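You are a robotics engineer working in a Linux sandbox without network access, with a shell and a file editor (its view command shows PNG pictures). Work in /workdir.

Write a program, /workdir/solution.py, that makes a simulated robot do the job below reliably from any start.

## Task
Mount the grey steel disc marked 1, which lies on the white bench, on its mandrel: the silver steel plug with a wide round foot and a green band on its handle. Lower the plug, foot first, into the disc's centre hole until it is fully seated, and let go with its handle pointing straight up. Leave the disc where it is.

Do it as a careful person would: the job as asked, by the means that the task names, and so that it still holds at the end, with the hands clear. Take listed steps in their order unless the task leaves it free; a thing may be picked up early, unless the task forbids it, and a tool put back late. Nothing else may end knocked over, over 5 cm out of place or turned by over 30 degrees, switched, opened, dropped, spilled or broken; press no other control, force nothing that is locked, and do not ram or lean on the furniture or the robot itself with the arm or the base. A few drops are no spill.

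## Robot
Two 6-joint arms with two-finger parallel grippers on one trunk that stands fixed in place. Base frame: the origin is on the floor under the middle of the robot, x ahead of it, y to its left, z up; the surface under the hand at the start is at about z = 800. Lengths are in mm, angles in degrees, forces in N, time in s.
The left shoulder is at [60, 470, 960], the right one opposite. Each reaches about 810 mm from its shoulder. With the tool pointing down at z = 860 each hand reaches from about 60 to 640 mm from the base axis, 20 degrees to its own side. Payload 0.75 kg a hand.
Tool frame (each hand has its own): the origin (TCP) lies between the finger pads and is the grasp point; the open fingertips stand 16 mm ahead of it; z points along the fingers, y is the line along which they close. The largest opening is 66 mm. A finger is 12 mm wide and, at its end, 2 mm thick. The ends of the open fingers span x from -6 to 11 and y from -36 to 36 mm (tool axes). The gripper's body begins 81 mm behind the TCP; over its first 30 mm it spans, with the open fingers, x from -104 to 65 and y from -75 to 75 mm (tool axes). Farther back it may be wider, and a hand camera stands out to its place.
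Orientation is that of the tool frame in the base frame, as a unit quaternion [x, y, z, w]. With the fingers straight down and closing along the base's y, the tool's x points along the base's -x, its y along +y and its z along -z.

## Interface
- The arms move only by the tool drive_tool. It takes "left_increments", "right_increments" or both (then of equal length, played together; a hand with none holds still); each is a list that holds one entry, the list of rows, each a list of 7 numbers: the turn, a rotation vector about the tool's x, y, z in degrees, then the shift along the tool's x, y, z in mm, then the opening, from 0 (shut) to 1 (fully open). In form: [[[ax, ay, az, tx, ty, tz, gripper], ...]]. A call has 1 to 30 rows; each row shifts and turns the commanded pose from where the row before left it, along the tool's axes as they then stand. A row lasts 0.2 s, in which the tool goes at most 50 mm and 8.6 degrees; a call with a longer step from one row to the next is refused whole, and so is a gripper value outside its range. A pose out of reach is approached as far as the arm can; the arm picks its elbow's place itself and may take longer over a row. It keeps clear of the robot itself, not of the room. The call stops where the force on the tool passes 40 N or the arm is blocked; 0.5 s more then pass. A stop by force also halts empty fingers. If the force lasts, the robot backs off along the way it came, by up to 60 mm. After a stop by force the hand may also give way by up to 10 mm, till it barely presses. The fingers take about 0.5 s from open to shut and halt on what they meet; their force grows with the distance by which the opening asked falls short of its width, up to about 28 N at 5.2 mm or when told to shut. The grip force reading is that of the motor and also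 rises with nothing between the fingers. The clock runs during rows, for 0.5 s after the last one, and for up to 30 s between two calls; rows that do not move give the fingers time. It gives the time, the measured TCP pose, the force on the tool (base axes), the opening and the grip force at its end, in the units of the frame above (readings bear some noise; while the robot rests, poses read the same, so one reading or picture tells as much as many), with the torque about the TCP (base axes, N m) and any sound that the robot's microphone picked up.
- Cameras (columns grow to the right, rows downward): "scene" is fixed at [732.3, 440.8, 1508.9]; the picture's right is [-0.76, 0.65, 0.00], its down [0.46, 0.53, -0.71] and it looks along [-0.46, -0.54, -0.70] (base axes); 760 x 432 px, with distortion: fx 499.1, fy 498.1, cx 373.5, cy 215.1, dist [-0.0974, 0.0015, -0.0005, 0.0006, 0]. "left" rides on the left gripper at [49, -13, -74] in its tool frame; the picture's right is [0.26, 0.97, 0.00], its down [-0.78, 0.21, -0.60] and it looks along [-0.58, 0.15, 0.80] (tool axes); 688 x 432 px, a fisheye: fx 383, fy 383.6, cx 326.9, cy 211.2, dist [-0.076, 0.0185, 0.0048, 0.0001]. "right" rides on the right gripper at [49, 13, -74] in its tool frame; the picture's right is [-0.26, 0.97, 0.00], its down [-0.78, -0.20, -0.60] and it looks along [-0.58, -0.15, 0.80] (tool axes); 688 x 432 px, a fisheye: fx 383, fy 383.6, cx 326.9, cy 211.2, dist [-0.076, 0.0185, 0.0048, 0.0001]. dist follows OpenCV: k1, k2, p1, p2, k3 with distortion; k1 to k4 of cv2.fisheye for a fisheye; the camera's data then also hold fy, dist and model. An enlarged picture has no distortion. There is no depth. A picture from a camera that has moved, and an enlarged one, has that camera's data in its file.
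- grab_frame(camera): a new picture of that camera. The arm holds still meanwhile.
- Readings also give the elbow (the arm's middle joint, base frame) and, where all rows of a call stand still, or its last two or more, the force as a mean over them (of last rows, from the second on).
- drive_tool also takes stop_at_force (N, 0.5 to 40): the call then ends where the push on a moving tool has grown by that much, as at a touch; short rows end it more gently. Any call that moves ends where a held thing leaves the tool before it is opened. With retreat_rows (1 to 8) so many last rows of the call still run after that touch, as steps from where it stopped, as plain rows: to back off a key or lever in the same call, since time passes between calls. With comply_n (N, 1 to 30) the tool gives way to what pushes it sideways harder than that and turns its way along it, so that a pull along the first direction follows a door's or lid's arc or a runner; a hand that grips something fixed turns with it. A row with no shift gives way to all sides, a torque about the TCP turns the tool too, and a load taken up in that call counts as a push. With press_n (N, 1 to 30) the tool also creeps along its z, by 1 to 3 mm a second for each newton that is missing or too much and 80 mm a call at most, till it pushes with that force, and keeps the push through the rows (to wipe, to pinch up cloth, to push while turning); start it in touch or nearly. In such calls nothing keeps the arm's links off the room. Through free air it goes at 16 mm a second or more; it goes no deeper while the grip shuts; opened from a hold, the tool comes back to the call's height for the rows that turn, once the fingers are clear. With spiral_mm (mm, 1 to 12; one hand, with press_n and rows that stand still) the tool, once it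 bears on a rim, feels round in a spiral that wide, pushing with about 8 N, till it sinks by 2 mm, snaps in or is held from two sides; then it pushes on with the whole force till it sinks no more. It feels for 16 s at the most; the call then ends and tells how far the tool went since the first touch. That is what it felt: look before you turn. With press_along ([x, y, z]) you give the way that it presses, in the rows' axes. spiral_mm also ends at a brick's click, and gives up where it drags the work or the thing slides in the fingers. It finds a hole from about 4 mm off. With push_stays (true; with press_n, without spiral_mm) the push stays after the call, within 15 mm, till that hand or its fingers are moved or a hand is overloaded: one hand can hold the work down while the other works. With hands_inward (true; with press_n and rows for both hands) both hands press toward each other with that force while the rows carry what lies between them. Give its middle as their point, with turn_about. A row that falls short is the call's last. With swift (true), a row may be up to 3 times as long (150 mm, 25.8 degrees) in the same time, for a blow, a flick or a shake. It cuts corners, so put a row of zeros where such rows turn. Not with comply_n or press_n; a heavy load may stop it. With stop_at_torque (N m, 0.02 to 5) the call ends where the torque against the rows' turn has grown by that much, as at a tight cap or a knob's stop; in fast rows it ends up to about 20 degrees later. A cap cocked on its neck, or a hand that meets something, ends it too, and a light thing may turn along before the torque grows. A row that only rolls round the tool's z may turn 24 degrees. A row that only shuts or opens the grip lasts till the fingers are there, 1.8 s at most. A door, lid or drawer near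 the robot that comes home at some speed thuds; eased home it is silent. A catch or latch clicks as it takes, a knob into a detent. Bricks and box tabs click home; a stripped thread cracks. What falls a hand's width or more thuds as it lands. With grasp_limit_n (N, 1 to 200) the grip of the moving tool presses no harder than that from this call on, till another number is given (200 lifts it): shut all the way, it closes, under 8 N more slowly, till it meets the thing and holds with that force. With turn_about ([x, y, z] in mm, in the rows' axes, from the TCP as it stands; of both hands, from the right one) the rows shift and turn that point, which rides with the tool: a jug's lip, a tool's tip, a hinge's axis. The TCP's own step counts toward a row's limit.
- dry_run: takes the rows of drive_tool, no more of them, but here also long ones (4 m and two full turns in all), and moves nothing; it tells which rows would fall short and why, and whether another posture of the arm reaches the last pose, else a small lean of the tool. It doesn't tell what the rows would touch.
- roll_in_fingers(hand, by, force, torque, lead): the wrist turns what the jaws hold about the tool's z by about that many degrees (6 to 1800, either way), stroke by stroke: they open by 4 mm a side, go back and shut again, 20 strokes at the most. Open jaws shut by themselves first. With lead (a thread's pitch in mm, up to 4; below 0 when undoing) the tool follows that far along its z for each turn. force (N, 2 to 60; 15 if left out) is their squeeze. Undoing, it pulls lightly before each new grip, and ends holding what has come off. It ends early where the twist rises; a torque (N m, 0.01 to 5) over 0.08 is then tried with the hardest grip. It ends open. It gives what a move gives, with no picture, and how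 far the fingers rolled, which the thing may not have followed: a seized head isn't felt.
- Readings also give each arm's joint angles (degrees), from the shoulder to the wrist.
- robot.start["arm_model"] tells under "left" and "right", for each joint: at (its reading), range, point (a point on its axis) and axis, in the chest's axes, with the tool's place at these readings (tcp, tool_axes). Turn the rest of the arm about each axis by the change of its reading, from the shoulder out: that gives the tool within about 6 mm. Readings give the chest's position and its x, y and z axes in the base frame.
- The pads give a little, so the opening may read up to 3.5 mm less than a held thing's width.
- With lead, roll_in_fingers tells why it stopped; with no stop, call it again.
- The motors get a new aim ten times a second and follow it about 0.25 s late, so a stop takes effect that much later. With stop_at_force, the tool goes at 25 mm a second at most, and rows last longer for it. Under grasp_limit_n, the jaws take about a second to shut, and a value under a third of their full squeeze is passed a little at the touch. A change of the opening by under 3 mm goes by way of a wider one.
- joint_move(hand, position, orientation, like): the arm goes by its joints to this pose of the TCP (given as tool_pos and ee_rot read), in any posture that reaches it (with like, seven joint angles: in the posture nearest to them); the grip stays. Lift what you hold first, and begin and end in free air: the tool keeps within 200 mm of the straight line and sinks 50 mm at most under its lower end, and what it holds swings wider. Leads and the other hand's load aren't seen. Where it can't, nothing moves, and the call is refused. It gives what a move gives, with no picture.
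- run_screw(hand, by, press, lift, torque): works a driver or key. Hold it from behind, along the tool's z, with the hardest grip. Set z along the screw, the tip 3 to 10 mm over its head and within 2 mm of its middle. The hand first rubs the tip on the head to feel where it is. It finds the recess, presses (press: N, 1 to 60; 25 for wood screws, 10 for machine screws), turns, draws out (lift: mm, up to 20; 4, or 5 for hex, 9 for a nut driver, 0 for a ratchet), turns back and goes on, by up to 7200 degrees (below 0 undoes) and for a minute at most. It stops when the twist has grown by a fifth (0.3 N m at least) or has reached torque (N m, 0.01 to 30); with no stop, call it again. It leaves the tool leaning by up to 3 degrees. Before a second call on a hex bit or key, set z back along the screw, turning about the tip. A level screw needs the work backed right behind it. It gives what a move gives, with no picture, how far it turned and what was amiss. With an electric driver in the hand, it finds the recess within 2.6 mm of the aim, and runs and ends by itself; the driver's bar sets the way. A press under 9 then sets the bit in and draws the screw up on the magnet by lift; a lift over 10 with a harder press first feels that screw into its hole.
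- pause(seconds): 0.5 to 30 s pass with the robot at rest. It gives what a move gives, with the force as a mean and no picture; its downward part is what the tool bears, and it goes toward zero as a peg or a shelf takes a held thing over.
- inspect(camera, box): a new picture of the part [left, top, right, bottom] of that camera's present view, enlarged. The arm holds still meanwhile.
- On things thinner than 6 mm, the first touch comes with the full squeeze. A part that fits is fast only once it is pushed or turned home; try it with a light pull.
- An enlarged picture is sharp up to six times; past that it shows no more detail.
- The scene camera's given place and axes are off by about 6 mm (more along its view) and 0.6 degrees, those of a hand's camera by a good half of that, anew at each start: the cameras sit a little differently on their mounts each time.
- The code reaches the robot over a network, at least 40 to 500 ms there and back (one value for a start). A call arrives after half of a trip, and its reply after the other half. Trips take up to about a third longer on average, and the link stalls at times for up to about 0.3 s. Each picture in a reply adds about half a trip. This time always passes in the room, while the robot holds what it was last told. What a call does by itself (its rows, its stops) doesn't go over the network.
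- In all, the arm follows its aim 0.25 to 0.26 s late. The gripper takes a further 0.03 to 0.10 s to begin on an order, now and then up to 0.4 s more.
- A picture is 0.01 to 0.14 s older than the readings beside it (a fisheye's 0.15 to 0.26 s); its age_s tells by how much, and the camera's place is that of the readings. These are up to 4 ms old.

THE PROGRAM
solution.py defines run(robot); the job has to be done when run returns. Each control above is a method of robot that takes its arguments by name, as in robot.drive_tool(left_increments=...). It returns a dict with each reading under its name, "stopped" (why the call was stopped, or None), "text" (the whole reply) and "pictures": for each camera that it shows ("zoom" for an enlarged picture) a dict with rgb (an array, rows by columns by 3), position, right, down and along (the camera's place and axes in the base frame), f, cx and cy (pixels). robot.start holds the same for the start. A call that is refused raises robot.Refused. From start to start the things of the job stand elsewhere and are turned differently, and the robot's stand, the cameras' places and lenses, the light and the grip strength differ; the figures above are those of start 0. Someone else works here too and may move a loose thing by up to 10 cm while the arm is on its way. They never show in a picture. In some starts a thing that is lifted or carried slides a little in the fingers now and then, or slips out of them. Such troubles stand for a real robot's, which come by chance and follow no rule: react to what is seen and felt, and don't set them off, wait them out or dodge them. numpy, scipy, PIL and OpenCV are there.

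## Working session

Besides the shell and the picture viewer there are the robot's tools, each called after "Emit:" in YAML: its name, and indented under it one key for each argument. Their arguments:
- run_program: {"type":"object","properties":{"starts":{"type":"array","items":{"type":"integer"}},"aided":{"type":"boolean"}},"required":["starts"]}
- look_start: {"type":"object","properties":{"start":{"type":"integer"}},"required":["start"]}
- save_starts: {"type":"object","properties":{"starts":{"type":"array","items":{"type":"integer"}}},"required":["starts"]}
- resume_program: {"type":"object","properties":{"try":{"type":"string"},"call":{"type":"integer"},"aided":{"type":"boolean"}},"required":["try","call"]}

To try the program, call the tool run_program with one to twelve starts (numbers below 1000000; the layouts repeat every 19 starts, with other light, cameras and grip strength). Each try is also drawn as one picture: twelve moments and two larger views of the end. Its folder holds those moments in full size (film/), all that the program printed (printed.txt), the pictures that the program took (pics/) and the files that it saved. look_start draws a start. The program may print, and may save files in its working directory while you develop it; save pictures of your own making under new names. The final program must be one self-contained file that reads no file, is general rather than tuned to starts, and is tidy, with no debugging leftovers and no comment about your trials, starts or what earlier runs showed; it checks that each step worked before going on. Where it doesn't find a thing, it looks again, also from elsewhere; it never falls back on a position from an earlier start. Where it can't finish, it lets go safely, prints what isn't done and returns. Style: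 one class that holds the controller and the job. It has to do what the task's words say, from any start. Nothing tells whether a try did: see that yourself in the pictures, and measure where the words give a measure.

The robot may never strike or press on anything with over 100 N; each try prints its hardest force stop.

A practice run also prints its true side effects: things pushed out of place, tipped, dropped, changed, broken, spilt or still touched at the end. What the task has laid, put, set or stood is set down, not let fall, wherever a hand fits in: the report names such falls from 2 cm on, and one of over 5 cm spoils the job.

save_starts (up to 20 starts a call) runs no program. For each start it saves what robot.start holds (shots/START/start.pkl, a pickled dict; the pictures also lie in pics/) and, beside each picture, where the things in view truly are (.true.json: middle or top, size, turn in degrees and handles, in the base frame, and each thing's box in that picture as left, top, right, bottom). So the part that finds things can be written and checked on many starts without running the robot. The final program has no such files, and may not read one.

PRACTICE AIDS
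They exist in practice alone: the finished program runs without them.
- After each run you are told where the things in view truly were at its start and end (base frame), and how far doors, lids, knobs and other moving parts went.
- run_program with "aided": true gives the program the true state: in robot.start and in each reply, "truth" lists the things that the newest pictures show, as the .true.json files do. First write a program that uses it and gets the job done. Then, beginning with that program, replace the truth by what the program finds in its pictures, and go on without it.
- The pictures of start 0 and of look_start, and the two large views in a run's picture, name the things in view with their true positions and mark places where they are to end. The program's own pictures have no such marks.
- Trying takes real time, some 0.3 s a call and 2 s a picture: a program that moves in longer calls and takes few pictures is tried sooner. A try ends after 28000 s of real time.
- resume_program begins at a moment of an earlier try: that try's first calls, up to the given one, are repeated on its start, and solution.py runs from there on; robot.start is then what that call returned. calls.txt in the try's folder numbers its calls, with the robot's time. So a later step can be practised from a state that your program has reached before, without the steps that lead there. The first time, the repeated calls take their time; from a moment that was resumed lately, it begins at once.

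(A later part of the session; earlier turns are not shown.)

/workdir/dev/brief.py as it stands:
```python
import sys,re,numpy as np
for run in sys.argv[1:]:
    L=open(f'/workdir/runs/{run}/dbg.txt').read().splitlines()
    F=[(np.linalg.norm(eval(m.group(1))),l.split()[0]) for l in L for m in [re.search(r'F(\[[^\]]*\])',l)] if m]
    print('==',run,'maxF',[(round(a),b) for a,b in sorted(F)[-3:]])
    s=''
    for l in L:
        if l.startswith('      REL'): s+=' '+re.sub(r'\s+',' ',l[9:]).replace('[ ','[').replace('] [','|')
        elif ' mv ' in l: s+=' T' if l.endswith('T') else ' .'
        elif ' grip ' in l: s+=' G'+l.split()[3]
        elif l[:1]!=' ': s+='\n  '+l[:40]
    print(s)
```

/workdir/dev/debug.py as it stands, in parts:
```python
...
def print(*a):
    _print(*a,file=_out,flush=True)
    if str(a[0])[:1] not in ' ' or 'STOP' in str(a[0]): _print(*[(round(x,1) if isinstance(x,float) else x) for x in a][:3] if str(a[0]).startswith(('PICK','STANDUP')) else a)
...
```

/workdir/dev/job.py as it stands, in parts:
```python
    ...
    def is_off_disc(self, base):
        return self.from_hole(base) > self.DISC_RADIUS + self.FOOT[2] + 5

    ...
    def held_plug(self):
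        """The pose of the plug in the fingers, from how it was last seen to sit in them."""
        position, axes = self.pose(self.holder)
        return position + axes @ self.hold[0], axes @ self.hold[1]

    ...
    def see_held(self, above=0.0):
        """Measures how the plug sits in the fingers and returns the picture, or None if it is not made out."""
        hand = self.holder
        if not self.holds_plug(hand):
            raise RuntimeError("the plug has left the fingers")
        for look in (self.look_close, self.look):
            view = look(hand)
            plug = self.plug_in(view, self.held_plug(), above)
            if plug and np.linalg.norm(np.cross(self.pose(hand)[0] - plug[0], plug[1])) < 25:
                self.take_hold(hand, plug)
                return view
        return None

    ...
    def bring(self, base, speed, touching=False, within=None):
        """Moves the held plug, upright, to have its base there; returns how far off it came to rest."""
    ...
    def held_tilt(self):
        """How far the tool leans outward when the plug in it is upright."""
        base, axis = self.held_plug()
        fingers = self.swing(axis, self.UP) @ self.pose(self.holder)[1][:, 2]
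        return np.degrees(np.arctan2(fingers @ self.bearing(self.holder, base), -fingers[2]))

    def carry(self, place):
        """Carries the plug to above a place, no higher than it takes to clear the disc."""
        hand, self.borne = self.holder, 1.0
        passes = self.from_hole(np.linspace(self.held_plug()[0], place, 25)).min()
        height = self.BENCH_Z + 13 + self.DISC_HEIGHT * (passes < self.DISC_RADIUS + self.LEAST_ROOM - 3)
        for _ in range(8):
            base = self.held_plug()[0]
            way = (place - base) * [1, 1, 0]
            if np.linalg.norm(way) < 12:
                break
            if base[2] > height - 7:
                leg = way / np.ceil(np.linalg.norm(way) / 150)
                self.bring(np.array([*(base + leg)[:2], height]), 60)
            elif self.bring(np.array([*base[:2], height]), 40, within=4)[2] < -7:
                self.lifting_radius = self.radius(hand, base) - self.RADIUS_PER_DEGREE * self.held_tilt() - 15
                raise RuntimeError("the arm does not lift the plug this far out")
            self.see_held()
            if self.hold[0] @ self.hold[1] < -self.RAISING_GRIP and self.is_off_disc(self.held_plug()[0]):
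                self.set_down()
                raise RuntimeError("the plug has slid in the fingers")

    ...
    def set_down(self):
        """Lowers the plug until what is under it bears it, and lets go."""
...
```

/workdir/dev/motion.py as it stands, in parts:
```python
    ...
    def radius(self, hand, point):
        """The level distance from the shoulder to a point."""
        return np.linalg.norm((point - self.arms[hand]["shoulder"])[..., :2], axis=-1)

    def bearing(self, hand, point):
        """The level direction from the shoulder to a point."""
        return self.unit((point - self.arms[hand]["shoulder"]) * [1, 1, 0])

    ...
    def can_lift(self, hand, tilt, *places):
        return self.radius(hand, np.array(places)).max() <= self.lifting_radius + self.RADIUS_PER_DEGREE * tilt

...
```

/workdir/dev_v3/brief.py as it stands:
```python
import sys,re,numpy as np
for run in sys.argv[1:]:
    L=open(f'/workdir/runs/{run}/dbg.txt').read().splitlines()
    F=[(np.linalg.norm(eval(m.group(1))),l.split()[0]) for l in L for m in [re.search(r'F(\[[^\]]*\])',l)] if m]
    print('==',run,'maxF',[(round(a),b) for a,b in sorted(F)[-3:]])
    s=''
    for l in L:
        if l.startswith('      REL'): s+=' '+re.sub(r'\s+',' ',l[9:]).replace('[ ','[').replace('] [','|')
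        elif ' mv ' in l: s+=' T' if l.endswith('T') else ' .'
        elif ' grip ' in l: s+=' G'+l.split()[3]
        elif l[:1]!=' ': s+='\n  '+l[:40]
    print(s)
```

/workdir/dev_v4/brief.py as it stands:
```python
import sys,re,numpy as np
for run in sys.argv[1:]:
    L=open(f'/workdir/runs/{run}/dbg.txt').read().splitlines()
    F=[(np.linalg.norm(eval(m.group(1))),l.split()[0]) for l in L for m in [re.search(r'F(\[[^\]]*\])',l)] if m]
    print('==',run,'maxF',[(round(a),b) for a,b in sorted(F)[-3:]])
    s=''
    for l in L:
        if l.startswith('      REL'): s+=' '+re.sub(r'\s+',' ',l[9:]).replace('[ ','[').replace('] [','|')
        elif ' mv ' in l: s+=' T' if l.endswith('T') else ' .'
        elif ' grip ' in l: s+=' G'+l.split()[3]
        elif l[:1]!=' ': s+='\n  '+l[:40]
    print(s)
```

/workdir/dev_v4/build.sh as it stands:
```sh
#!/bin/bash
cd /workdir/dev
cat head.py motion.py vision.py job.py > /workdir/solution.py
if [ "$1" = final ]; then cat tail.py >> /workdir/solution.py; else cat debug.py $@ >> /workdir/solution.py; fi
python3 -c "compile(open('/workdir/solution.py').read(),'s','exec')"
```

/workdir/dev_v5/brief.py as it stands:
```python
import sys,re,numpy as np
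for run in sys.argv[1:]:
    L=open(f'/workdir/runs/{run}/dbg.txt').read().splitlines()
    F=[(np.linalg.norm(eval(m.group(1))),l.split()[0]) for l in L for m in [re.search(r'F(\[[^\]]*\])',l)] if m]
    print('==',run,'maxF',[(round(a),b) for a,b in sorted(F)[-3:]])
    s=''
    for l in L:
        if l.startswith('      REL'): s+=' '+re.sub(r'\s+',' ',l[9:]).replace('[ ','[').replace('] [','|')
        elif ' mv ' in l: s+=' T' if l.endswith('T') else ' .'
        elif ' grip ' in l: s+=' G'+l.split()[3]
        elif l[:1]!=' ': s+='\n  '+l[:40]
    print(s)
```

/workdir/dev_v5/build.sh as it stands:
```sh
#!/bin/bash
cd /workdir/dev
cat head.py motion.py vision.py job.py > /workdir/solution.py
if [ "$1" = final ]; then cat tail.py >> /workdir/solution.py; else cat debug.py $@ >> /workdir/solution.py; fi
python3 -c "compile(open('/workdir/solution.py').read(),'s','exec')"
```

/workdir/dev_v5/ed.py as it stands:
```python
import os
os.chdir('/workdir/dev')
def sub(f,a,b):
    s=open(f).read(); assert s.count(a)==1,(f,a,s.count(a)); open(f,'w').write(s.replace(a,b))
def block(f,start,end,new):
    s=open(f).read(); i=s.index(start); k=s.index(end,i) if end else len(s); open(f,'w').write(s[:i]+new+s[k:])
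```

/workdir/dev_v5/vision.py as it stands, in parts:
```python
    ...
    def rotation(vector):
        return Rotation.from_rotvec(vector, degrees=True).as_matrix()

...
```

```bash
cd /workdir; grep -n "c8[5-9]\|c9[0-9]\|c10[0-8]\|c16[4-9]\|REL" runs/022_start9/dbg.txt | grep -v " mv \|disc v" | cut -c1-200; cd dev; python3 brief.py $(cd ../runs; ls -d 022_* 021_*) | grep -A1 "==\|SEAT" | grep "==\|SEAT" | cut -c1-330
```

```text
98:   plug v30_c85.jpg (array([532.6, 146.1, 830. ]), array([ 0. , -0.3]), '143/0.79') bore=[539.0, 149.0, 887.0]/0 stee=[529.0, 136.0, 809.0]/0 cpu 0.1 
100:   plug v31_c86.jpg (array([532.7, 146.2, 830.2]), array([ 0.1, -0.4]), '123/0.79') bore=[539.0, 149.0, 887.0]/0 stee=[529.0, 136.0, 809.0]/0 cpu 0.2 
103:      REL [ 9.3 14.4 30.2] [ 0.1 -0.3]
106:   plug v32_c89.jpg (array([521.9, 131.7, 823.4]), array([-0.1,  0.2]), '121/0.78') bore=[528.0, 135.0, 880.0]/0 stee=[529.0, 136.0, 809.0]/0 cpu 0.2 
109:      REL [-1.5 -0.1 23.2] [-0.1  0.2]
111:   plug v33_c91.jpg (array([524.2, 132.3, 817.9]), array([ 0.3, -0.9]), '129/0.83') bore=[530.0, 134.0, 875.0]/1 stee=[529.0, 136.0, 809.0]/0 cpu 0.3 
114:      REL [ 0.3  0.3 18.5] [ 0.2 -1. ]
117:   plug v34_c94.jpg (array([523.8, 134.1, 819. ]), array([ 1.9, -3.4]), '129/0.83') bore=[532.0, 133.0, 876.0]/4 stee=[529.0, 136.0, 809.0]/0 cpu 0.1 
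120:      REL [ 0.   1.6 18.8] [ 1.9 -3.4]
122:   plug v35_c96.jpg (array([524.5, 135.2, 829.2]), array([ 2.1, -1.4]), '118/0.75') bore=[532.0, 136.0, 886.0]/3 stee=[529.0, 136.0, 809.0]/0 cpu 0.1 
125:      REL [ 0.6  2.6 28.9] [ 2.2 -1.4]
128:   plug v36_c99.jpg (array([523.6, 131.8, 823.8]), array([-0.2,  0.3]), '120/0.76') bore=[530.0, 136.0, 881.0]/1 stee=[529.0, 136.0, 809.0]/0 cpu 0.1 
131:      REL [ 1.9  1.6 23.7] [-0.2  0.1]
133:   plug v37_c101.jpg (array([521.3, 131.4, 822.8]), array([-0., -0.]), '124/0.78') bore=[528.0, 135.0, 880.0]/0 stee=[529.0, 136.0, 809.0]/0 cpu 0.2 
136:      REL [-0.9  0.  22.8] [-0.1 -0.2]
138:   plug v38_c103.jpg (array([522.1, 131. , 817.6]), array([ 1.7, -0.7]), '122/0.75') bore=[531.0, 135.0, 875.0]/2 stee=[529.0, 136.0, 809.0]/0 cpu 0.2 
141:      REL [-0.6  1.3 18.2] [ 1.6 -0.7]
144:   plug v39_c106.jpg (array([520.1, 132. , 817.1]), array([ 4.6, -2.3]), '121/0.72') bore=[532.0, 134.0, 873.0]/5 stee=[529.0, 136.0, 809.0]/0 cpu 0.2 
147:      REL [-2.2  1.7 16.7] [ 4.6 -2.3]
149:   plug v40_c108.jpg (array([519.7, 131.7, 829.6]), array([-0.3,  0.2]), '127/0.75') bore=[527.0, 137.0, 886.0]/0 stee=[529.0, 136.0, 809.0]/0 cpu 0.2 
152:      REL [-1.6  1.1 28.9] [-0.2  0.2]
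217:      REL [-2.  -0.9 30.4] [-0.   0.7]
221:   plug v59_c164.jpg (array([522.9, 133.5, 822.8]), array([0.1, 0.1]), '125/0.80') bore=[529.0, 137.0, 879.0]/0 stee=[529.0, 136.0, 809.0]/0 cpu 0.2 
224:      REL [-1.5  0.7 22.2] [0.1 0.1]
226:   plug v60_c166.jpg (array([522.8, 133.2, 809.6]), array([-0.4,  0.5]), '117/0.75') bore=[529.0, 137.0, 867.0]/1 stee=[529.0, 136.0, 809.0]/0 cpu 0.1 
229:      REL [-1.   0.1 10. ] [-0.4  0.6]
231:   plug v61_c168.jpg (array([522.9, 133. , 801.9]), array([-0.2,  0.4]), '118/0.76') bore=[529.0, 136.0, 859.0]/1 stee=[529.0, 136.0, 809.0]/0 cpu 0.2 
234:      REL [-1.1  0.1  2. ] [-0.2  0.4]
240:      REL [-0.6  0.2  0.6] [0.3 0. ]
246:      REL [-0.3  0.2  0.4] [ 0.2 -0.2]
== 021_start0 maxF [(26, 'c18'), (29, 'c66'), (30, 'c95')]
  SEAT . .  [0.2 -5.6 32.6|-0.3 -0.2] . .  [-1.9 1.2 22.4|0. 0.1] T  [-1.3 0.2 10.7|-0.9 0.5] T  [-1.1 0. 1.9|-1.1 0.6] T T  [-1.1 0.2 0.8|-0.2 -0.2] G1.0 . .  [-0.7 0.3 0.8|0.2 -0.2]
== 021_start10 maxF [(20, 'c18'), (20, 'c22'), (22, 'c37')]
== 021_start11 maxF [(25, 'c49'), (29, 'c48'), (30, 'c66')]
  SEAT . .  [1.1 7.2 32.4|-0.6 -0.4] . .  [-2.4 1.7 24. |-0.1 -0.1] .  [-0.6 1.2 22.4|-0.1 -0.2] T  [-0.2 0.5 11.6|-0.4 0.3] T  [-0.2 0.3 2.4|-0.4 0.5] T  [-0.3 0.3 0.7|-0.1 0. ] G1.0 . .  [-0.4 0.2 0.7|0.2 -0.2]
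== 021_start15 maxF [(30, 'c51'), (31, 'c53'), (33, 'c37')]
  SEAT . . .  [2.5 3.1 32.7|-0.5 0.4] . .  [-1. -0.4 23.7|-0.3 -0. ] T  [1.7 0.3 19.2|1.2 -1.2] T T  [0.2 0.7 18.3|1.9 -1.4] T T  [-1.2 0.7 16. |4.7 -2.2] T  [-1.1 0.8 26.6|0.6 -0.4] T  [1.3 -0.8 20. |1.7 -0.6] T T  [-1.3 -0.2 11.6|2. -0.5] T T  [-1.1 -0.2 5.6|0.1 0.6] T  [-1.2 -0.3 1. |0.5 0. ] G1.0 . .  [-0.5 0.1 0.4|0.4 -0.2]
== 021_start17 maxF [(26, 'c57'), (26, 'c38'), (28, 'c58')]
  SEAT . . .  [8.8 3.6 32.9|0. 0.1] . . .  [-1.8 0.2 23.4|-0. 0.2] T  [-0.3 0.4 12.1|0.2 -0.4] T  [-0.2 0.5 6.7|-0.2 -0.2] T  [-0.3 0.1 0.6|0.1 -0.4] G1.0 . .  [-0.7 0.4 0.6|0.5 -0.3]
== 021_start3 maxF [(22, 'c21'), (23, 'c38'), (29, 'c42')]
  SEAT . . . . .  [7.4 -17.9 19.4|-1.5 3.4] T  [9.8 -15.5 23.9|-0.1 -0.7] . .  [-2.4 0.2 22.1|0.1 0.1] . . .  [-0.5 0.3 23. |0.1 0.1] T  [-0.3 -0.1 9.3|-0.7 0.1] T  [-0.3 -0.1 0.4|-0.3 -0.3] G1.0 . .  [-0.4 0.2 0.5|0.2 -0.2]
== 021_start5 maxF [(21, 'c14'), (21, 'c22'), (22, 'c20')]
== 021_start7 maxF [(30, 'c45'), (30, 'c62'), (31, 'c81')]
== 022_start1 maxF [(22, 'c21'), (23, 'c19'), (24, 'c33')]
  SEAT . . . .  [-69.6 66.6 30.2|-0.6 -0.2] .  [2.8 2.3 29.9|0.3 0.2] .  [-2.2 -0.2 24.3|-0. 0.3] T  [0. -0.4 17.9|1.1 -0.1] T T  [-0.7 0. 6.9|-0.1 0.1] T  [-0.3 0.1 0.6|-0.1 -0.1] G1.0 . .  [-0.4 0.2 0.7|0.3 -0.2]
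== 022_start12 maxF [(21, 'c56'), (21, 'c58'), (23, 'c66')]
  SEAT . . .  [1.5 4.8 32.2|0.1 -0. ] . .  [-2. 1.2 23.3|0. 0.3] T  [-0.1 0.5 17.4|0.6 -0.5] T T  [0.1 0.4 4.3|0.1 0.5] T  [0.1 0.3 0.7|0.3 -0. ] G1.0 . .  [-0.8 0.5 0.7|0.4 -0.3]
== 022_start14 maxF [(25, 'c43'), (26, 'c60'), (28, 'c56')]
  SEAT . . .  [-15.2 8.1 32.5|-0.4 0.2] .  [-0.5 0.1 23.8|-0.4 0.1] T  [0. 0.6 18.4|1.5 -1.1] T T  [0.3 0.2 11.2|-1.2 0.4] T T  [0. 0.4 8.6|1.7 -1.5] T T  [0.2 0.3 0.8|-0.4 -0.2] G1.0 . .  [-0.4 0.1 0.6|0.2 -0.1]
== 022_start16 maxF [(20, 'c20'), (21, 'c45'), (26, 'c26')]
  SEAT . . .  [11. 6.6 32.1|-0. 0.8] . .  [-1.9 1.3 21.8|0.1 0.2] T  [-0. 0.3 11.7|-0.7 0.5] T  [0.4 0.1 1.9|-0.7 0.7] T  [0.3 0. 0.7|0. -0.1] G1.0 . .  [-0.5 0.3 0.7|0.2 -0.2]
== 022_start18 maxF [(26, 'c60'), (26, 'c71'), (27, 'c25')]
  SEAT . . . T G1.0 .
  SEAT . . .  [-8.3 -4. 32.3|-0.4 0. ] . . .  [-0.1 0.6 24.2|0.2 0.2] T  [-0.4 -0.3 17.4|0.4 -0.2] T T  [-0.3 -0.1 6.2|-1.1 0.4] T T  [-0.6 -0.2 0.7|0.1 -0.5] G1.0 . .  [-0.4 0.2 0.5|0.3 -0.3]
== 022_start2 maxF [(24, 'c49'), (29, 'c48'), (33, 'c47')]
  SEAT . . . .
== 022_start4 maxF [(23, 'c43'), (23, 'c48'), (25, 'c41')]
  SEAT . . . .  [19.1 -6.1 34. |0. 0.1] .  [-0.9 1.9 30.5|0.2 -0. ] . .  [-0.8 0.8 22.9|0.1 -0.2] T  [-0.3 0.4 11.4|-0.3 0.1] T  [-0.5 0.3 1.7|-0.4 0.2] T  [-0.3 0.2 0.6|0.2 -0. ] G1.0 . .  [-0.6 0.1 0.8|0. -0.1]
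== 022_start6 maxF [(24, 'c17'), (24, 'c42'), (27, 'c24')]
  SEAT . . .  [2.3 -8.6 32.7|-0.1 -0.4] . . .  [-1.5 1.7 22.7|0.3 -0.1] T  [-3.5 2.3 17.2|4.4 -3.4] T  [-5.7 5.2 26.9|0.7 -0.6] . . .  [-2. 2.2 21.6|0.3 0. ] . . .  [-0.6 -0.4 23. |-0. -0.3] T  [-1.5 0.5 9.5|0.1 0.2] T  [-0.4 0.2 0.8|-0.2 0.5] G1.0 . .  [-0.8 0.4 0.8|0.3 -0.2]
== 022_start8 maxF [(23, 'c23'), (24, 'c54'), (39, 'c20')]
  SEAT .
  SEAT . . .  [-1.1 -14.3 32. |0.3 0.2] . . .  [-0.4 1.8 23.6|-0. 0.1] T  [-0.4 0.3 10.4|0.1 0. ] T  [-0. 0.4 0.7|0.2 -0.1] G1.0 . .  [-0.8 0.6 0.8|0.3 -0.3]
== 022_start9 maxF [(28, 'c95'), (28, 'c67'), (31, 'c66')]
  SEAT . . .
  SEAT . .  [9.3 14.4 30.2|0.1 -0.3] . .  [-1.5 -0.1 23.2|-0.1 0.2] T  [0.3 0.3 18.5|0.2 -1. ] T T  [0. 1.6 18.8|1.9 -3.4] T  [0.6 2.6 28.9|2.2 -1.4] . .  [1.9 1.6 23.7|-0.2 0.1] .  [-0.9 0. 22.8|-0.1 -0.2] T  [-0.6 1.3 18.2|1.6 -0.7] T T  [-2.2 1.7 16.7|4.6 -2.3] T  [-1.6 1.1 28.9|-0.2 0.2]
  SEAT . T G1.0 .
  SEAT . .  [-2. -0.9 30.4|-0. 0.7] . . .  [-1.5 0.7 22.2|0.1 0.1] T  [-1. 0.1 10. |-0.4 0.6] T  [-1.1 0.1 2. |-0.2 0.4] T  [-0.6 0.2 0.6|0.3 0. ] G1.0 . .  [-0.3 0.2 0.4|0.2 -0.2]
```

```bash
cd /workdir/dev; cat > p10.py <<'E'
from ed import *
sub('job.py','''        hand, self.borne = self.holder, 1.0
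        passes =''','''        hand = self.holder
        passes =''')
sub('job.py','''            base = self.held_plug()[0]
            way = (place - base) * [1, 1, 0]
            if np.linalg.norm(way) < 12:
                break
            if base[2] > height - 7:
                leg = way / np.ceil(np.linalg.norm(way) / 150)
                self.bring(np.array([*(base + leg)[:2], height]), 60)
            elif self.bring(''','''            base, self.borne = self.held_plug()[0], 1.0
            way = (place - base) * [1, 1, 0]
            if np.linalg.norm(way) < 12:
                break
            if base[2] > height - 7:
                leg = way / np.ceil(np.linalg.norm(way) / 150)
                self.bring(np.array([*(base + leg)[:2], height]), 60)
            elif not self.is_off_disc(base) and not self.can_lift(hand, self.held_tilt() + 8, base):
                # It stands on the disc too far out to be lifted, and is first drawn inward over it.
                self.borne = 0.5
                self.bring(base - 25 * self.bearing(hand, base), 30, touching=True)
            elif self.bring(''')
E
python3 p10.py; cat > exp8.py <<'E'

class Exp(Dev):
    moved=False
    def seat(self):
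        if self.moved: return super().seat()
        self.moved=True
        rng=np.random.default_rng(int(abs(self.robot.start['left_tool_pos'][0])*10)+SEED)
        hand=self.holder; out=self.bearing(hand,self.disc)
        d=self.rotation(rng.uniform(-60,60)*self.UP)@out*rng.uniform(45,70)
        self.carry(self.disc+d); print('FAR',d,round(self.radius(hand,self.disc+d)))
        self.set_down(); self.plug=None
        raise RuntimeError('set far')
Dev=Exp
SEED=0
E
./build.sh exp8.py
```

```text
(no output)
```

Emit:
run_program:
  starts: [10,9,16,2,5]
  aided: true

```text
start 10: the program ran to its end; ended at 126 s after 77 calls; force stops 0; side effects: none; picture: runs/023_start10/film.png
truly, at the start (base frame, mm): bore plug middle [479.0, -217.0, 857.0], turned -111.0 degrees; bore of disc one top [509.0, 85.0, 800.0], turned -75.0 degrees; steel disc middle [509.0, 85.0, 809.0], turned -42.0 degrees
truly, at the end (base frame, mm): bore plug middle [509.0, 85.0, 857.0], turned -74.0 degrees; bore of disc one top [509.0, 85.0, 800.0], turned -75.0 degrees; lot card middle [330.0, -680.0, 800.0]; ink pad middle [450.0, -690.0, 808.0], turned 0.0 degrees; demagnetiser switch middle [560.0, -661.0, 839.0], turned to 8.0 degrees (shut 8.0, open -8.0); steel disc middle [509.0, 85.0, 809.0], turned -42.0 degrees
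truly, parts that move: demagnetiser switch turns from 8 (shut) to -8 (open) degrees: 8 at the start, 8 to 8 on the way, 8 at the end
PICK right 33.8
HANDOVER
PICK left 42.0
FAR [ 15.9 -54.5   0. ] 642
Trouble: set far.
PICK left 42.0
SEAT
The foot is 0.8 mm above the bottom, 0.7 mm off centre, leaning 0.1 degrees.
Done: the plug is seated in the disc marked 1.

start 9: the program ran to its end; ended at 127 s after 85 calls; force stops 8, the hardest at 40 N; side effects: none; picture: runs/023_start9/film.png
truly, at the start (base frame, mm): bore plug middle [501.0, -97.0, 857.0], turned 123.0 degrees; bore of disc one top [529.0, 136.0, 800.0], turned 45.0 degrees; steel disc middle [529.0, 136.0, 809.0], turned 78.0 degrees
truly, at the end (base frame, mm): bore plug middle [531.0, 112.0, 876.0], turned 154.0 degrees; bore of disc one top [529.0, 136.0, 800.0], turned 45.0 degrees; lot card middle [380.0, -630.0, 800.0]; ink pad middle [500.0, -640.0, 808.0], turned 0.0 degrees; steel disc middle [529.0, 136.0, 809.0], turned 78.0 degrees; demagnetiser switch middle [610.0, -611.0, 839.0], turned to 8.0 degrees (shut 8.0, open -8.0)
truly, parts that move: demagnetiser switch turns from 8 (shut) to -8 (open) degrees: 8 at the start, 8 to 8 on the way, 8 at the end
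 4 (left hand): the force on the tool passed its limit at 40 N (the readings [[-7.7, 4.2, -2.3], [3.2, 0.9, 3.7]] bore=[535.0, 106.0, 876.0]/0 stee=[529.0, 136.0, 809.0]/0
Trouble: stopped in row 4 (left hand): the force on the tool passed its limit at 40 N (the readings are from after the stop); the commanded pose is now the measured one.
HANDOVER
   STOP drive_tool stopped in row 4 (left hand): the force on the tool passed its limit at 40 N (the readings [[-6.6, 6.2, -2.6], [4.2, 0.6, 2.5]] bore=[532.0, 108.0, 876.0]/0 stee=[529.0, 136.0, 809.0]/0
Trouble: stopped in row 4 (left hand): the force on the tool passed its limit at 40 N (the readings are from after the stop); the commanded pose is now the measured one.
HANDOVER
   STOP drive_tool stopped in row 4 (left hand): the force on the tool passed its limit at 40 N (the readings [[-7.1, 6.6, -2.3], [2.7, 0.9, 1.6]] bore=[530.0, 110.0, 876.0]/0 stee=[529.0, 136.0, 809.0]/0
Trouble: stopped in row 4 (left hand): the force on the tool passed its limit at 40 N (the readings are from after the stop); the commanded pose is now the measured one.
HANDOVER
   STOP drive_tool stopped in row 4 (left hand): the force on the tool passed its limit at 40 N (the readings [[-8.2, 7.1, -1.9], [2.8, 1.0, 1.9]] bore=[528.0, 111.0, 876.0]/0 stee=[529.0, 136.0, 809.0]/0
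Trouble: stopped in row 4 (left hand): the force on the tool passed its limit at 40 N (the readings are from after the stop); the commanded pose is now the measured one.
HANDOVER
   STOP drive_tool stopped in row 4 (left hand): the force on the tool passed its limit at 40 N (the readings [[-5.6, 4.3, -2.0], [0.8, 0.5, 0.8]] bore=[527.0, 113.0, 876.0]/0 stee=[529.0, 136.0, 809.0]/0
Trouble: stopped in row 4 (left hand): the force on the tool passed its limit at 40 N (the readings are from after the stop); the commanded pose is now the measured one.
HANDOVER
   STOP drive_tool stopped in row 4 (left hand): the force on the tool passed its limit at 40 N (the readings [[-6.4, 5.1, -3.1], [1.8, 1.6, 0.5]] bore=[524.0, 117.0, 877.0]/0 stee=[529.0, 136.0, 809.0]/0
Trouble while clearing away: stopped in row 4 (left hand): the force on the tool passed its limit at 40 N (the readings are from after the stop); the commanded pose is now the measured one.
SHORT ["left hand out of reach, approached as far as the arm can: row 1 (row 1: the arm can't take that pose from this posture; short by 0.0 mm and 3.0 degrees)"]
Not done: the plug is not seated in the disc marked 1.

start 16: the program ran to its end; ended at 124 s after 78 calls; force stops 0; side effects: none; picture: runs/023_start16/film.png
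truly, at the start (base frame, mm): bore plug middle [530.0, -115.0, 857.0], turned -106.0 degrees; bore of disc one top [523.0, 125.0, 800.0], turned -53.0 degrees; steel disc middle [523.0, 125.0, 809.0], turned -19.0 degrees
truly, at the end (base frame, mm): bore plug middle [523.0, 125.0, 857.0], turned -69.0 degrees; bore of disc one top [523.0, 125.0, 800.0], turned -53.0 degrees; lot card middle [330.0, -630.0, 800.0]; ink pad middle [450.0, -640.0, 808.0], turned 0.0 degrees; demagnetiser switch middle [559.0, -611.0, 839.0], turned to 8.0 degrees (shut 8.0, open -8.0); steel disc middle [523.0, 125.0, 809.0], turned -19.0 degrees
truly, parts that move: demagnetiser switch turns from 8 (shut) to -8 (open) degrees: 8 at the start, 8 to 8 on the way, 8 at the end
PICK right 20
HANDOVER
PICK left 42.0
FAR [ 45.3 -33.1   0. ] 638
Trouble: set far.
PICK left 42.0
SEAT
The foot is 0.5 mm above the bottom, 0.6 mm off centre, leaning 0.3 degrees.
Done: the plug is seated in the disc marked 1.

start 2: the program ran to its end; ended at 98 s after 58 calls; force stops 0; side effects: none; picture: runs/023_start2/film.png
truly, at the start (base frame, mm): bore plug middle [387.0, 9.0, 857.0], turned -124.0 degrees; bore of disc one top [558.0, 245.0, 800.0], turned -115.0 degrees; steel disc middle [558.0, 245.0, 809.0], turned -82.0 degrees
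truly, at the end (base frame, mm): bore plug middle [557.0, 245.0, 857.0], turned -97.0 degrees; bore of disc one top [557.0, 245.0, 800.0], turned -116.0 degrees; lot card middle [330.0, -630.0, 800.0]; steel disc middle [557.0, 245.0, 809.0], turned -82.0 degrees; ink pad middle [450.0, -640.0, 808.0], turned 0.0 degrees; demagnetiser switch middle [560.0, -611.0, 839.0], turned to 8.0 degrees (shut 8.0, open -8.0)
truly, parts that move: demagnetiser switch turns from 8 (shut) to -8 (open) degrees: 8 at the start, 8 to 8 on the way, 8 at the end
PICK left 33.9
FAR [ 44.3 -17.7   0. ] 584
Trouble: set far.
PICK left 42.0
SEAT
The foot is 0.5 mm above the bottom, 0.5 mm off centre, leaning 0.3 degrees.
Done: the plug is seated in the disc marked 1.

start 5: the program ran to its end; ended at 146 s after 76 calls; force stops 0; side effects: none; picture: runs/023_start5/film.png
truly, at the start (base frame, mm): bore plug middle [595.0, -98.0, 857.0], turned 98.0 degrees; bore of disc one top [461.0, 95.0, 800.0], turned 108.0 degrees; lot card middle [380.0, -680.0, 800.0]; lot card middle [380.0, -840.0, 801.0]; steel disc middle [461.0, 95.0, 809.0], turned 142.0 degrees; rubber stamp middle [480.0, -850.0, 837.0], turned -90.0 degrees; ink pad middle [500.0, -690.0, 808.0], turned 0.0 degrees; demagnetiser switch middle [610.0, -661.0, 839.0], turned to 8.0 degrees (shut 8.0, open -8.0); demagnetiser start key middle [609.0, -814.0, 840.0], slid to -0.0 (shut 0.0, open 4.0); lot letter wheel middle [554.0, -1050.0, 926.0], turned to -60.0 degrees (shut -60.0, open 60.0); press ram middle [582.0, -1050.0, 956.0], slid to 0.0 (shut 0.0, open 45.0)
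truly, at the end (base frame, mm): bore plug middle [461.0, 95.0, 857.0], turned 131.0 degrees; bore of disc one top [461.0, 95.0, 800.0], turned 108.0 degrees; lot card middle [380.0, -680.0, 800.0]; steel disc middle [461.0, 95.0, 809.0], turned 141.0 degrees
truly, parts that move: demagnetiser switch turns from 8 (shut) to -8 (open) degrees: 8 at the start, 8 to 8 on the way, 8 at the end; demagnetiser start key slides from 0 (shut) to 4 (open) mm: -0 at the start, -0 to -0 on the way, -0 at the end; lot letter wheel turns from -60 (shut) to 60 (open) degrees: -60 at the start, -60 to -60 on the way, -60 at the end; press ram slides from 0 (shut) to 45 (open) mm: 0 at the start, 0 to 0 on the way, 0 at the end
PICK right 40
HANDOVER
PICK left 42.0
FAR [52.9  8.9  0. ] 596
Trouble: set far.
PICK left 42.0
SEAT
The foot is 0.9 mm above the bottom, 0.7 mm off centre, leaning 0.4 degrees.
Done: the plug is seated in the disc marked 1.
```

```bash
cd /workdir; awk '/^FAR/{f=1} f' runs/023_start9/dbg.txt | grep -v "^   disc\|^Trouble: st" | cut -c1-210 | head -60;  awk '/^FAR/{f=1} f' runs/023_start10/dbg.txt | grep " mv \|SEAT" | cut -c1-210 | head -30
```

```text
FAR [ 14.  -57.2   0. ] 620
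 c41 t=69.5 mv l [547.6  88.  856.7] d=41 err [ 7.1 -4.9 30.1] [-1.8 -2.6 -0.2] lead [ 0.   1.   0.8 -0.2 -0.6  0.1] q3,5=84,15 F[0.4, -1.2, 16.5] w23.1 T
SHORT ["left hand out of reach, approached as far as the arm can: row 1 (row 1: the arm can't take that pose from this posture; short by 0.0 mm and 3.0 degrees)"]
 c42 grip left 1.0 65.8 0.1 [554.2  83.2 886.8] twist [ 0.4  1.  -0.4] 1.5
 c44 t=75.3 mv l [554.2  83.2 980. ] d=93 err [1.4 0.2 1.6] [-0.5 -0.4  0.5] lead [-0.  -2.6 -1.4  0.7  0.6 -0.8] q3,5=77,28 F[0.5, 0.7, -9.9] w65.8 
Trouble: set far.
   plug v16_c46.jpg (array([566.2,  93.6, 821.7]), array([-0. , -0.1]), '160/0.86') bore=[560.0, 86.0, 876.0]/0 stee=[529.0, 136.0, 809.0]/0 cpu 0.2 
PICK left 42.0 (62.0,) (array([566.2,  93.6, 821.7]), array([-0., -0.,  1.]))
 c47 t=78.5 mv l [452.  178.2 980. ] d=140 err [ 0.6  0.3 -1.8] [ 0.2  0.1 -0.6] lead [-0.2 -2.3  0.1  0.2 -0.2 -0.1] q3,5=111,21 F[14.8, -11.5, -0.9] w65.8 
   plug v17_c48.jpg (array([554.9,  82.8, 818.3]), array([ 0. , -0.2]), '153/0.83') bore=[560.0, 86.0, 876.0]/0 stee=[529.0, 136.0, 809.0]/0 cpu 0.2 
 c49 t=81.3 mv l [510.1 117.4 943.6] d=91 err [ 2.5 -1.4  0.9] [-0.2 -0.2 -0.5] lead [ 0.2 -0.4 -0.7  0.  -0.   0.1] q3,5=93,22 F[-13.9, 12.0, -1.2] w65.8 
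   plug v18_c50.jpg (array([554.1,  83.2, 818.8]), array([ 0.1, -0.1]), '147/0.80') bore=[560.0, 86.0, 876.0]/0 stee=[529.0, 136.0, 809.0]/0 cpu 0.2 
 c51 t=84.6 mv l [554.1  83.  880.8] d=83 err [ 0.7 -0.2  0.3] [-0.   0.1 -0.6] lead [ 0.  -0.4 -0.6 -0.4 -0.5  0.6] q3,5=81,20 F[-16.2, 10.5, 2.9] w65.8 
   plug v19_c52.jpg (array([553.8,  83.4, 818.8]), array([-0.2, -0.2]), '154/0.85') bore=[560.0, 86.0, 876.0]/0 stee=[529.0, 136.0, 809.0]/0 cpu 0.2 
 c53 grip left 0.0 23.4 25.9 [555.2  82.5 881. ] twist [ 0.4  1.  -0.4] 1.5
SEAT
 c54 t=89.8 mv l [535.7  98.1 881. ] d=25 err [ 0.8 -0.1  0.5] [-0.1 -0.2  0.2] lead [ 0.  -3.6  0.  -0.2 -0.3  0.6] q3,5=89,16 F[19.1, -15.2, -10.3] w23.4 T
   plug v20_c55.jpg (array([535. ,  98.4, 819.1]), array([-0.2, -0.1]), '143/0.79') bore=[541.0, 101.0, 876.0]/0 stee=[529.0, 136.0, 809.0]/0 cpu 0.2 
      hold [42.8 -0.3 45.5] [-38.2  -0.4]
 c56 t=91.8 mv l [536.7  98.1 893.4] d=12 err [-0.7  0.8 -9. ] [0.6 0.6 0.5] lead [-0.1 -5.4 -1.   0.7 -0.4 -0.7] q3,5=88,18 F[7.8, -4.6, -23.1] w23.4 
 c57 t=93.3 mv l [536.7  98.1 893.4] d=9 err [-1.2 -0.2 -8.1] [0.7 0.5 0. ] lead [-0.1 -5.8 -0.5  0.4 -0.6 -0.3] q3,5=88,18 F[23.6, -19.3, -20.5] w23.4 
   STOP drive_tool stopped in row 4 (left hand): the force on the tool passed its limit at 40 N (the readings [[-6.1, 5.0, -3.2], [5.6, 1.4, 5.7]] bore=[539.0, 103.0, 878.0]/1 stee=[529.0, 136.0, 809.0]/0
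HANDOVER
   PLACE ('left', array([531.7, 100.7, 821.1])) [400.  45. 800.] [544, 617]
   STOP drive_tool stopped in row 4 (left hand): the force on the tool passed its limit at 40 N (the readings [[-7.1, 5.6, -2.4], [5.0, 1.7, 4.2]] bore=[536.0, 105.0, 876.0]/0 stee=[529.0, 136.0, 809.0]/0
HANDOVER
   PLACE ('left', array([528.9, 102.3, 818.8])) [395.  50. 800.] [537, 619]
   STOP drive_tool stopped in row 4 (left hand): the force on the tool passed its limit at 40 N (the readings [[-7.7, 4.2, -2.3], [3.2, 0.9, 3.7]] bore=[535.0, 106.0, 876.0]/0 stee=[529.0, 136.0, 809.0]/0
HANDOVER
   PLACE ('left', array([527.8, 104.2, 818.6])) [395.  50. 800.] [537, 619]
   STOP drive_tool stopped in row 4 (left hand): the force on the tool passed its limit at 40 N (the readings [[-6.6, 6.2, -2.6], [4.2, 0.6, 2.5]] bore=[532.0, 108.0, 876.0]/0 stee=[529.0, 136.0, 809.0]/0
HANDOVER
   PLACE ('left', array([525.1, 105.9, 818.7])) [395.  50. 800.] [537, 619]
   STOP drive_tool stopped in row 4 (left hand): the force on the tool passed its limit at 40 N (the readings [[-7.1, 6.6, -2.3], [2.7, 0.9, 1.6]] bore=[530.0, 110.0, 876.0]/0 stee=[529.0, 136.0, 809.0]/0
HANDOVER
   PLACE ('left', array([523.3, 107.4, 818.7])) [395.  45. 800.] [541, 614]
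   STOP drive_tool stopped in row 4 (left hand): the force on the tool passed its limit at 40 N (the readings [[-8.2, 7.1, -1.9], [2.8, 1.0, 1.9]] bore=[528.0, 111.0, 876.0]/0 stee=[529.0, 136.0, 809.0]/0
HANDOVER
   PLACE ('left', array([521.5, 108.3, 818.7])) [400.  45. 800.] [544, 617]
   STOP drive_tool stopped in row 4 (left hand): the force on the tool passed its limit at 40 N (the readings [[-5.6, 4.3, -2.0], [0.8, 0.5, 0.8]] bore=[527.0, 113.0, 876.0]/0 stee=[529.0, 136.0, 809.0]/0
HANDOVER
   PLACE ('left', array([519.5, 110. , 818.7])) [395.  50. 800.] [537, 619]
   STOP drive_tool stopped in row 4 (left hand): the force on the tool passed its limit at 40 N (the readings [[-6.4, 5.1, -3.1], [1.8, 1.6, 0.5]] bore=[524.0, 117.0, 877.0]/0 stee=[529.0, 136.0, 809.0]/0
Trouble while clearing away: stopped in row 4 (left hand): the force on the tool passed its limit at 40 N (the readings are from after the stop); the commanded pose is now the measured one.
 c81 t=118.7 mv l [518.6 114.3 850.4] d=32 err [ 7.9 -5.7 30. ] [-2.3 -2.7 -0. ] lead [-0.1  1.   0.8 -0.5 -0.3  0.7] q3,5=96,8 F[-1.1, 0.1, 16.4] w23.4 T
SHORT ["left hand out of reach, approached as far as the arm can: row 1 (row 1: the arm can't take that pose from this posture; short by 0.0 mm and 3.0 degrees)"]
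 c82 grip left 1.0 65.7 0.1 [526.4 108.6 880.6] twist [ 0.4  1.  -0.4] 1.5
 c84 t=124.0 mv l [526.4 108.6 980. ] d=99 err [-0.6 -0.1  5.4] [-0.2 -0.6 -0.3] lead [-0.  -2.7 -0.9 -0.1  0.2  0.4] q3,5=89,24 F[0.3, 0.1, -10.0] w65.7 
 c85 t=127.4 mv l [ 299.8  390.1 1070. ] d=371 err [-0.1 -1.4 -0.3] [-0.  -0.2  0. ] lead [-0.5 -1.3  0.1 -0.1  0.3 -0.6] q3,5=110,90 F[12.7, -5.7, 5.0] w65.7 
Not done: the plug is not seated in the disc marked 1.
 c42 t=73.1 mv l [528.1  28.2 849.4] d=42 err [ 6.2 -5.  29.2] [-2.1 -2.3  0.8] lead [ 0.1  0.9  0.3  0.4 -0.2 -0.4] q3,5=74,22 F[-0.2, 1.3, 14.6] w23.6 T
 c44 t=77.8 mv l [531.4  25.9 980. ] d=119 err [ 0.6 -0.5  3.2] [-0.1 -0.2 -0. ] lead [ 0.1 -2.7 -0.9  0.  -0.3 -0.3] q3,5=64,39 F[-1.0, 1.0, -9.2] w65.9 
 c47 t=81.1 mv l [434.1 121.3 980. ] d=137 err [0.1 0.7 1.3] [-0.4  0.2 -1.8] lead [ 0.3 -1.9 -0.2 -0.7 -0.2  0.7] q3,5=104,26 F[12.2, -12.2, 0.3] w65.9 
 c49 t=84.0 mv l [494.5  65.3 942.8] d=91 err [ 1.   0.1 -1.6] [ 0.  -0.1 -1.1] lead [ 0.2 -0.2 -1.   0.3  0.2 -0.1] q3,5=85,28 F[-12.9, 13.8, -1.8] w65.9 
 c51 t=87.4 mv l [537.8  28.3 879.9] d=83 err [-0.8  0.7 -1.4] [-0.   0.  -1.4] lead [ 0.  -0.1 -1.5 -0.1  0.4  0.3] q3,5=71,27 F[-16.3, 15.3, 0.8] w65.9 
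SEAT
 c54 t=92.4 mv l [519.4  45.2 879.2] d=25 err [-0.3 -1.  -0.3] [ 0.4 -0.  -1.2] lead [-0.  -3.6  0.  -0.4 -0.8  0.9] q3,5=79,24 F[18.6, -17.6, -8.1] w23.3 T
 c56 t=95.5 mv l [500.8  61.2 879. ] d=25 err [ 0.  -1.   0.1] [0.1 0.3 0.1] lead [ 0.1 -3.5  0.2 -0.5 -1.   0.7] q3,5=87,21 F[17.7, -15.1, -7.8] w23.3 T
 c58 t=97.7 mv l [500.9  59.6 891.9] d=13 err [ 1.2 -0.6  3.6] [-0.4 -0.2  0. ] lead [ 0.3 -4.  -1.3 -0.5 -0.4  0.4] q3,5=85,24 F[0.1, 0.8, -17.0] w23.3 
 c60 t=100.4 mv l [511.7  83.6 891.8] d=27 err [-0.4 -0.7  1. ] [-0.1 -0.1 -0.2] lead [-0.  -3.9 -0.5 -0.2 -0.5  0.4] q3,5=88,22 F[18.6, -17.0, -12.8] w23.3 
 c63 t=103.2 mv l [504.9  82.9 884. ] d=12 err [ 0.8 -0.7  1.7] [-0.1  0.  -1.1] lead [ 0.3 -1.1 -0.1 -0.9 -0.8  1.1] q3,5=89,21 F[3.4, -2.7, 0.9] w23.3 
 c64 t=104.5 mv l [504.9  82.9 884. ] d=2 err [-0.7  0.1 -0.7] [ 0.   0.2 -0.9] lead [ 0.3 -2.5 -0.3 -0.6 -0.7  0.8] q3,5=90,21 F[11.4, -8.6, -5.6] w23.3 
 c66 t=107.6 mv l [504.9  82.7 871.1] d=12 err [-0.4 -0.2  1. ] [ 0.  -0.1  0.1] lead [ 0.  -0.9 -0.3  0.6 -0.6 -0.7] q3,5=90,19 F[4.4, -4.0, 0.2] w23.2 T
 c68 t=110.8 mv l [504.2  82.5 861. ] d=11 err [ 0.2 -0.5  2.7] [-0.2 -0.3 -0.6] lead [ 0.2 -0.8 -0.3 -0.6 -0.5  0.8] q3,5=91,17 F[3.2, -2.8, 3.6] w23.2 T
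 c70 t=113.9 mv l [504.   82.2 852.8] d=11 err [ 1.1 -0.8  8.7] [-0.6 -0.6  0.5] lead [ 0.1 -0.2 -0.3  0.8 -0.6 -1. ] q3,5=91,15 F[-2.0, 3.4, 10.1] w23.2 T
 c74 t=119.8 mv l [504.4  80.9 980. ] d=120 err [ 1.2 -1.3  0.3] [-0.2 -0.1 -0.1] lead [ 0.2 -2.4 -0.8 -0.3  0.  -0.1] q3,5=83,34 F[-1.9, 1.4, -9.6] w66.1 
 c75 t=122.4 mv l [409.4 169.9 960. ] d=133 err [-0.6 -1.3 -2.6] [ 0.1  0.3 -0.1] lead [ 0.2 -2.1  0.1 -0.2  0.1  0.3] q3,5=94,60 F[12.9, -10.7, -0.7] w66.1 
 c77 t=126.3 mv l [ 300.1  390.  1070.2] d=271 err [ 0.2 -0.1  0.5] [ 0.1  0.2 -0.5] lead [-0.1 -1.2  0.4 -0.  -0.2  0.2] q3,5=108,93 F[6.4, -3.9, 1.3] w66.1 
```

```bash
cd /workdir/dev; python3 - <<'E'
from ed import *
sub('job.py','elif not self.is_off_disc(base) and not self.can_lift(hand, self.held_tilt() + 8, base):','elif not self.is_off_disc(base) and not self.can_lift(hand, self.held_tilt() - 12, base):')
E
./build.sh exp8.py
```

```text
(no output)
```

Emit:
run_program:
  starts: [9,10,16,4]
  aided: true

```text
start 9: the program ran to its end; ended at 125 s after 78 calls; force stops 0; side effects: none; picture: runs/024_start9/film.png
truly, at the start (base frame, mm): bore plug middle [501.0, -97.0, 857.0], turned 123.0 degrees; bore of disc one top [529.0, 136.0, 800.0], turned 45.0 degrees; steel disc middle [529.0, 136.0, 809.0], turned 78.0 degrees
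truly, at the end (base frame, mm): bore plug middle [529.0, 136.0, 857.0], turned 154.0 degrees; bore of disc one top [529.0, 136.0, 800.0], turned 45.0 degrees; lot card middle [380.0, -630.0, 800.0]; ink pad middle [500.0, -640.0, 808.0], turned 0.0 degrees; steel disc middle [529.0, 136.0, 809.0], turned 78.0 degrees; demagnetiser switch middle [610.0, -611.0, 839.0], turned to 8.0 degrees (shut 8.0, open -8.0)
truly, parts that move: demagnetiser switch turns from 8 (shut) to -8 (open) degrees: 8 at the start, 8 to 8 on the way, 8 at the end
PICK right 25
HANDOVER
PICK left 41.6
FAR [ 14.  -57.2   0. ] 620
Trouble: set far.
PICK left 42.0
SEAT
The foot is 0.7 mm above the bottom, 0.6 mm off centre, leaning 0.3 degrees.
Done: the plug is seated in the disc marked 1.

start 10: the program ran to its end; ended at 207 s after 127 calls; force stops 0; side effects: none; picture: runs/024_start10/film.png
truly, at the start (base frame, mm): bore plug middle [479.0, -217.0, 857.0], turned -111.0 degrees; bore of disc one top [509.0, 85.0, 800.0], turned -75.0 degrees; steel disc middle [509.0, 85.0, 809.0], turned -42.0 degrees
truly, at the end (base frame, mm): bore plug middle [509.0, 85.0, 857.0], turned -75.0 degrees; bore of disc one top [509.0, 85.0, 800.0], turned -75.0 degrees; lot card middle [330.0, -680.0, 800.0]; ink pad middle [450.0, -690.0, 808.0], turned 0.0 degrees; demagnetiser switch middle [560.0, -661.0, 839.0], turned to 8.0 degrees (shut 8.0, open -8.0); steel disc middle [509.0, 85.0, 809.0], turned -42.0 degrees
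truly, parts that move: demagnetiser switch turns from 8 (shut) to -8 (open) degrees: 8 at the start, 8 to 8 on the way, 8 at the end
PICK right 33.8
HANDOVER
PICK left 42.0
FAR [ 15.9 -54.5   0. ] 642
Trouble: set far.
PICK left 42.0
SEAT
HANDOVER
PICK left 42.0
SEAT
The foot is 0.8 mm above the bottom, 0.8 mm off centre, leaning 0.2 degrees.
Done: the plug is seated in the disc marked 1.

start 16: the program ran to its end; ended at 154 s after 101 calls; force stops 0; side effects: none; picture: runs/024_start16/film.png
truly, at the start (base frame, mm): bore plug middle [530.0, -115.0, 857.0], turned -106.0 degrees; bore of disc one top [523.0, 125.0, 800.0], turned -53.0 degrees; steel disc middle [523.0, 125.0, 809.0], turned -19.0 degrees
truly, at the end (base frame, mm): bore plug middle [523.0, 125.0, 857.0], turned -69.0 degrees; bore of disc one top [523.0, 125.0, 800.0], turned -53.0 degrees; lot card middle [330.0, -630.0, 800.0]; ink pad middle [450.0, -640.0, 808.0], turned 0.0 degrees; demagnetiser switch middle [559.0, -611.0, 839.0], turned to 8.0 degrees (shut 8.0, open -8.0); steel disc middle [523.0, 125.0, 809.0], turned -19.0 degrees
truly, parts that move: demagnetiser switch turns from 8 (shut) to -8 (open) degrees: 8 at the start, 8 to 8 on the way, 8 at the end
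PICK right 20
HANDOVER
   STOP drive_tool stopped in row 6 (right hand): the held thing left the tool; the commanded pose is now the [[-0.5, -0.3, 0.2], [-6.6, -4.0, -1.9]] bore=[522.0, -95.0, 857.0]/0 stee=[864.0, -239.0, 828.0]/0
Trouble: stopped in row 6 (right hand): the held thing left the tool; the commanded pose is now the measured one.
PICK right 25
HANDOVER
PICK left 42.0
FAR [ 45.3 -33.1   0. ] 638
Trouble: set far.
PICK left 42.0
SEAT
The foot is 0.6 mm above the bottom, 0.6 mm off centre, leaning 0.3 degrees.
Done: the plug is seated in the disc marked 1.

start 4: the program ran to its end; ended at 130 s after 73 calls; force stops 0; side effects: none; picture: runs/024_start4/film.png
truly, at the start (base frame, mm): bore plug middle [445.0, -142.0, 857.0], turned 140.0 degrees; bore of disc one top [521.0, 309.0, 800.0], turned -5.0 degrees; steel disc middle [521.0, 309.0, 809.0], turned 29.0 degrees
truly, at the end (base frame, mm): bore plug middle [521.0, 309.0, 857.0], turned -165.0 degrees; bore of disc one top [521.0, 309.0, 800.0], turned -5.0 degrees; steel disc middle [521.0, 309.0, 809.0], turned 29.0 degrees; lot card middle [330.0, -630.0, 800.0]; ink pad middle [450.0, -640.0, 808.0], turned 0.0 degrees
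truly, parts that move: demagnetiser switch turns from 8 (shut) to -8 (open) degrees: 8 at the start, 8 to 8 on the way, 8 at the end
PICK right 37.7
HANDOVER
PICK left 22.4
FAR [ 42.5 -20.8   0. ] 549
Trouble: set far.
PICK left 38.6
SEAT
The foot is 0.9 mm above the bottom, 0.7 mm off centre, leaning 0.2 degrees.
Done: the plug is seated in the disc marked 1.
```

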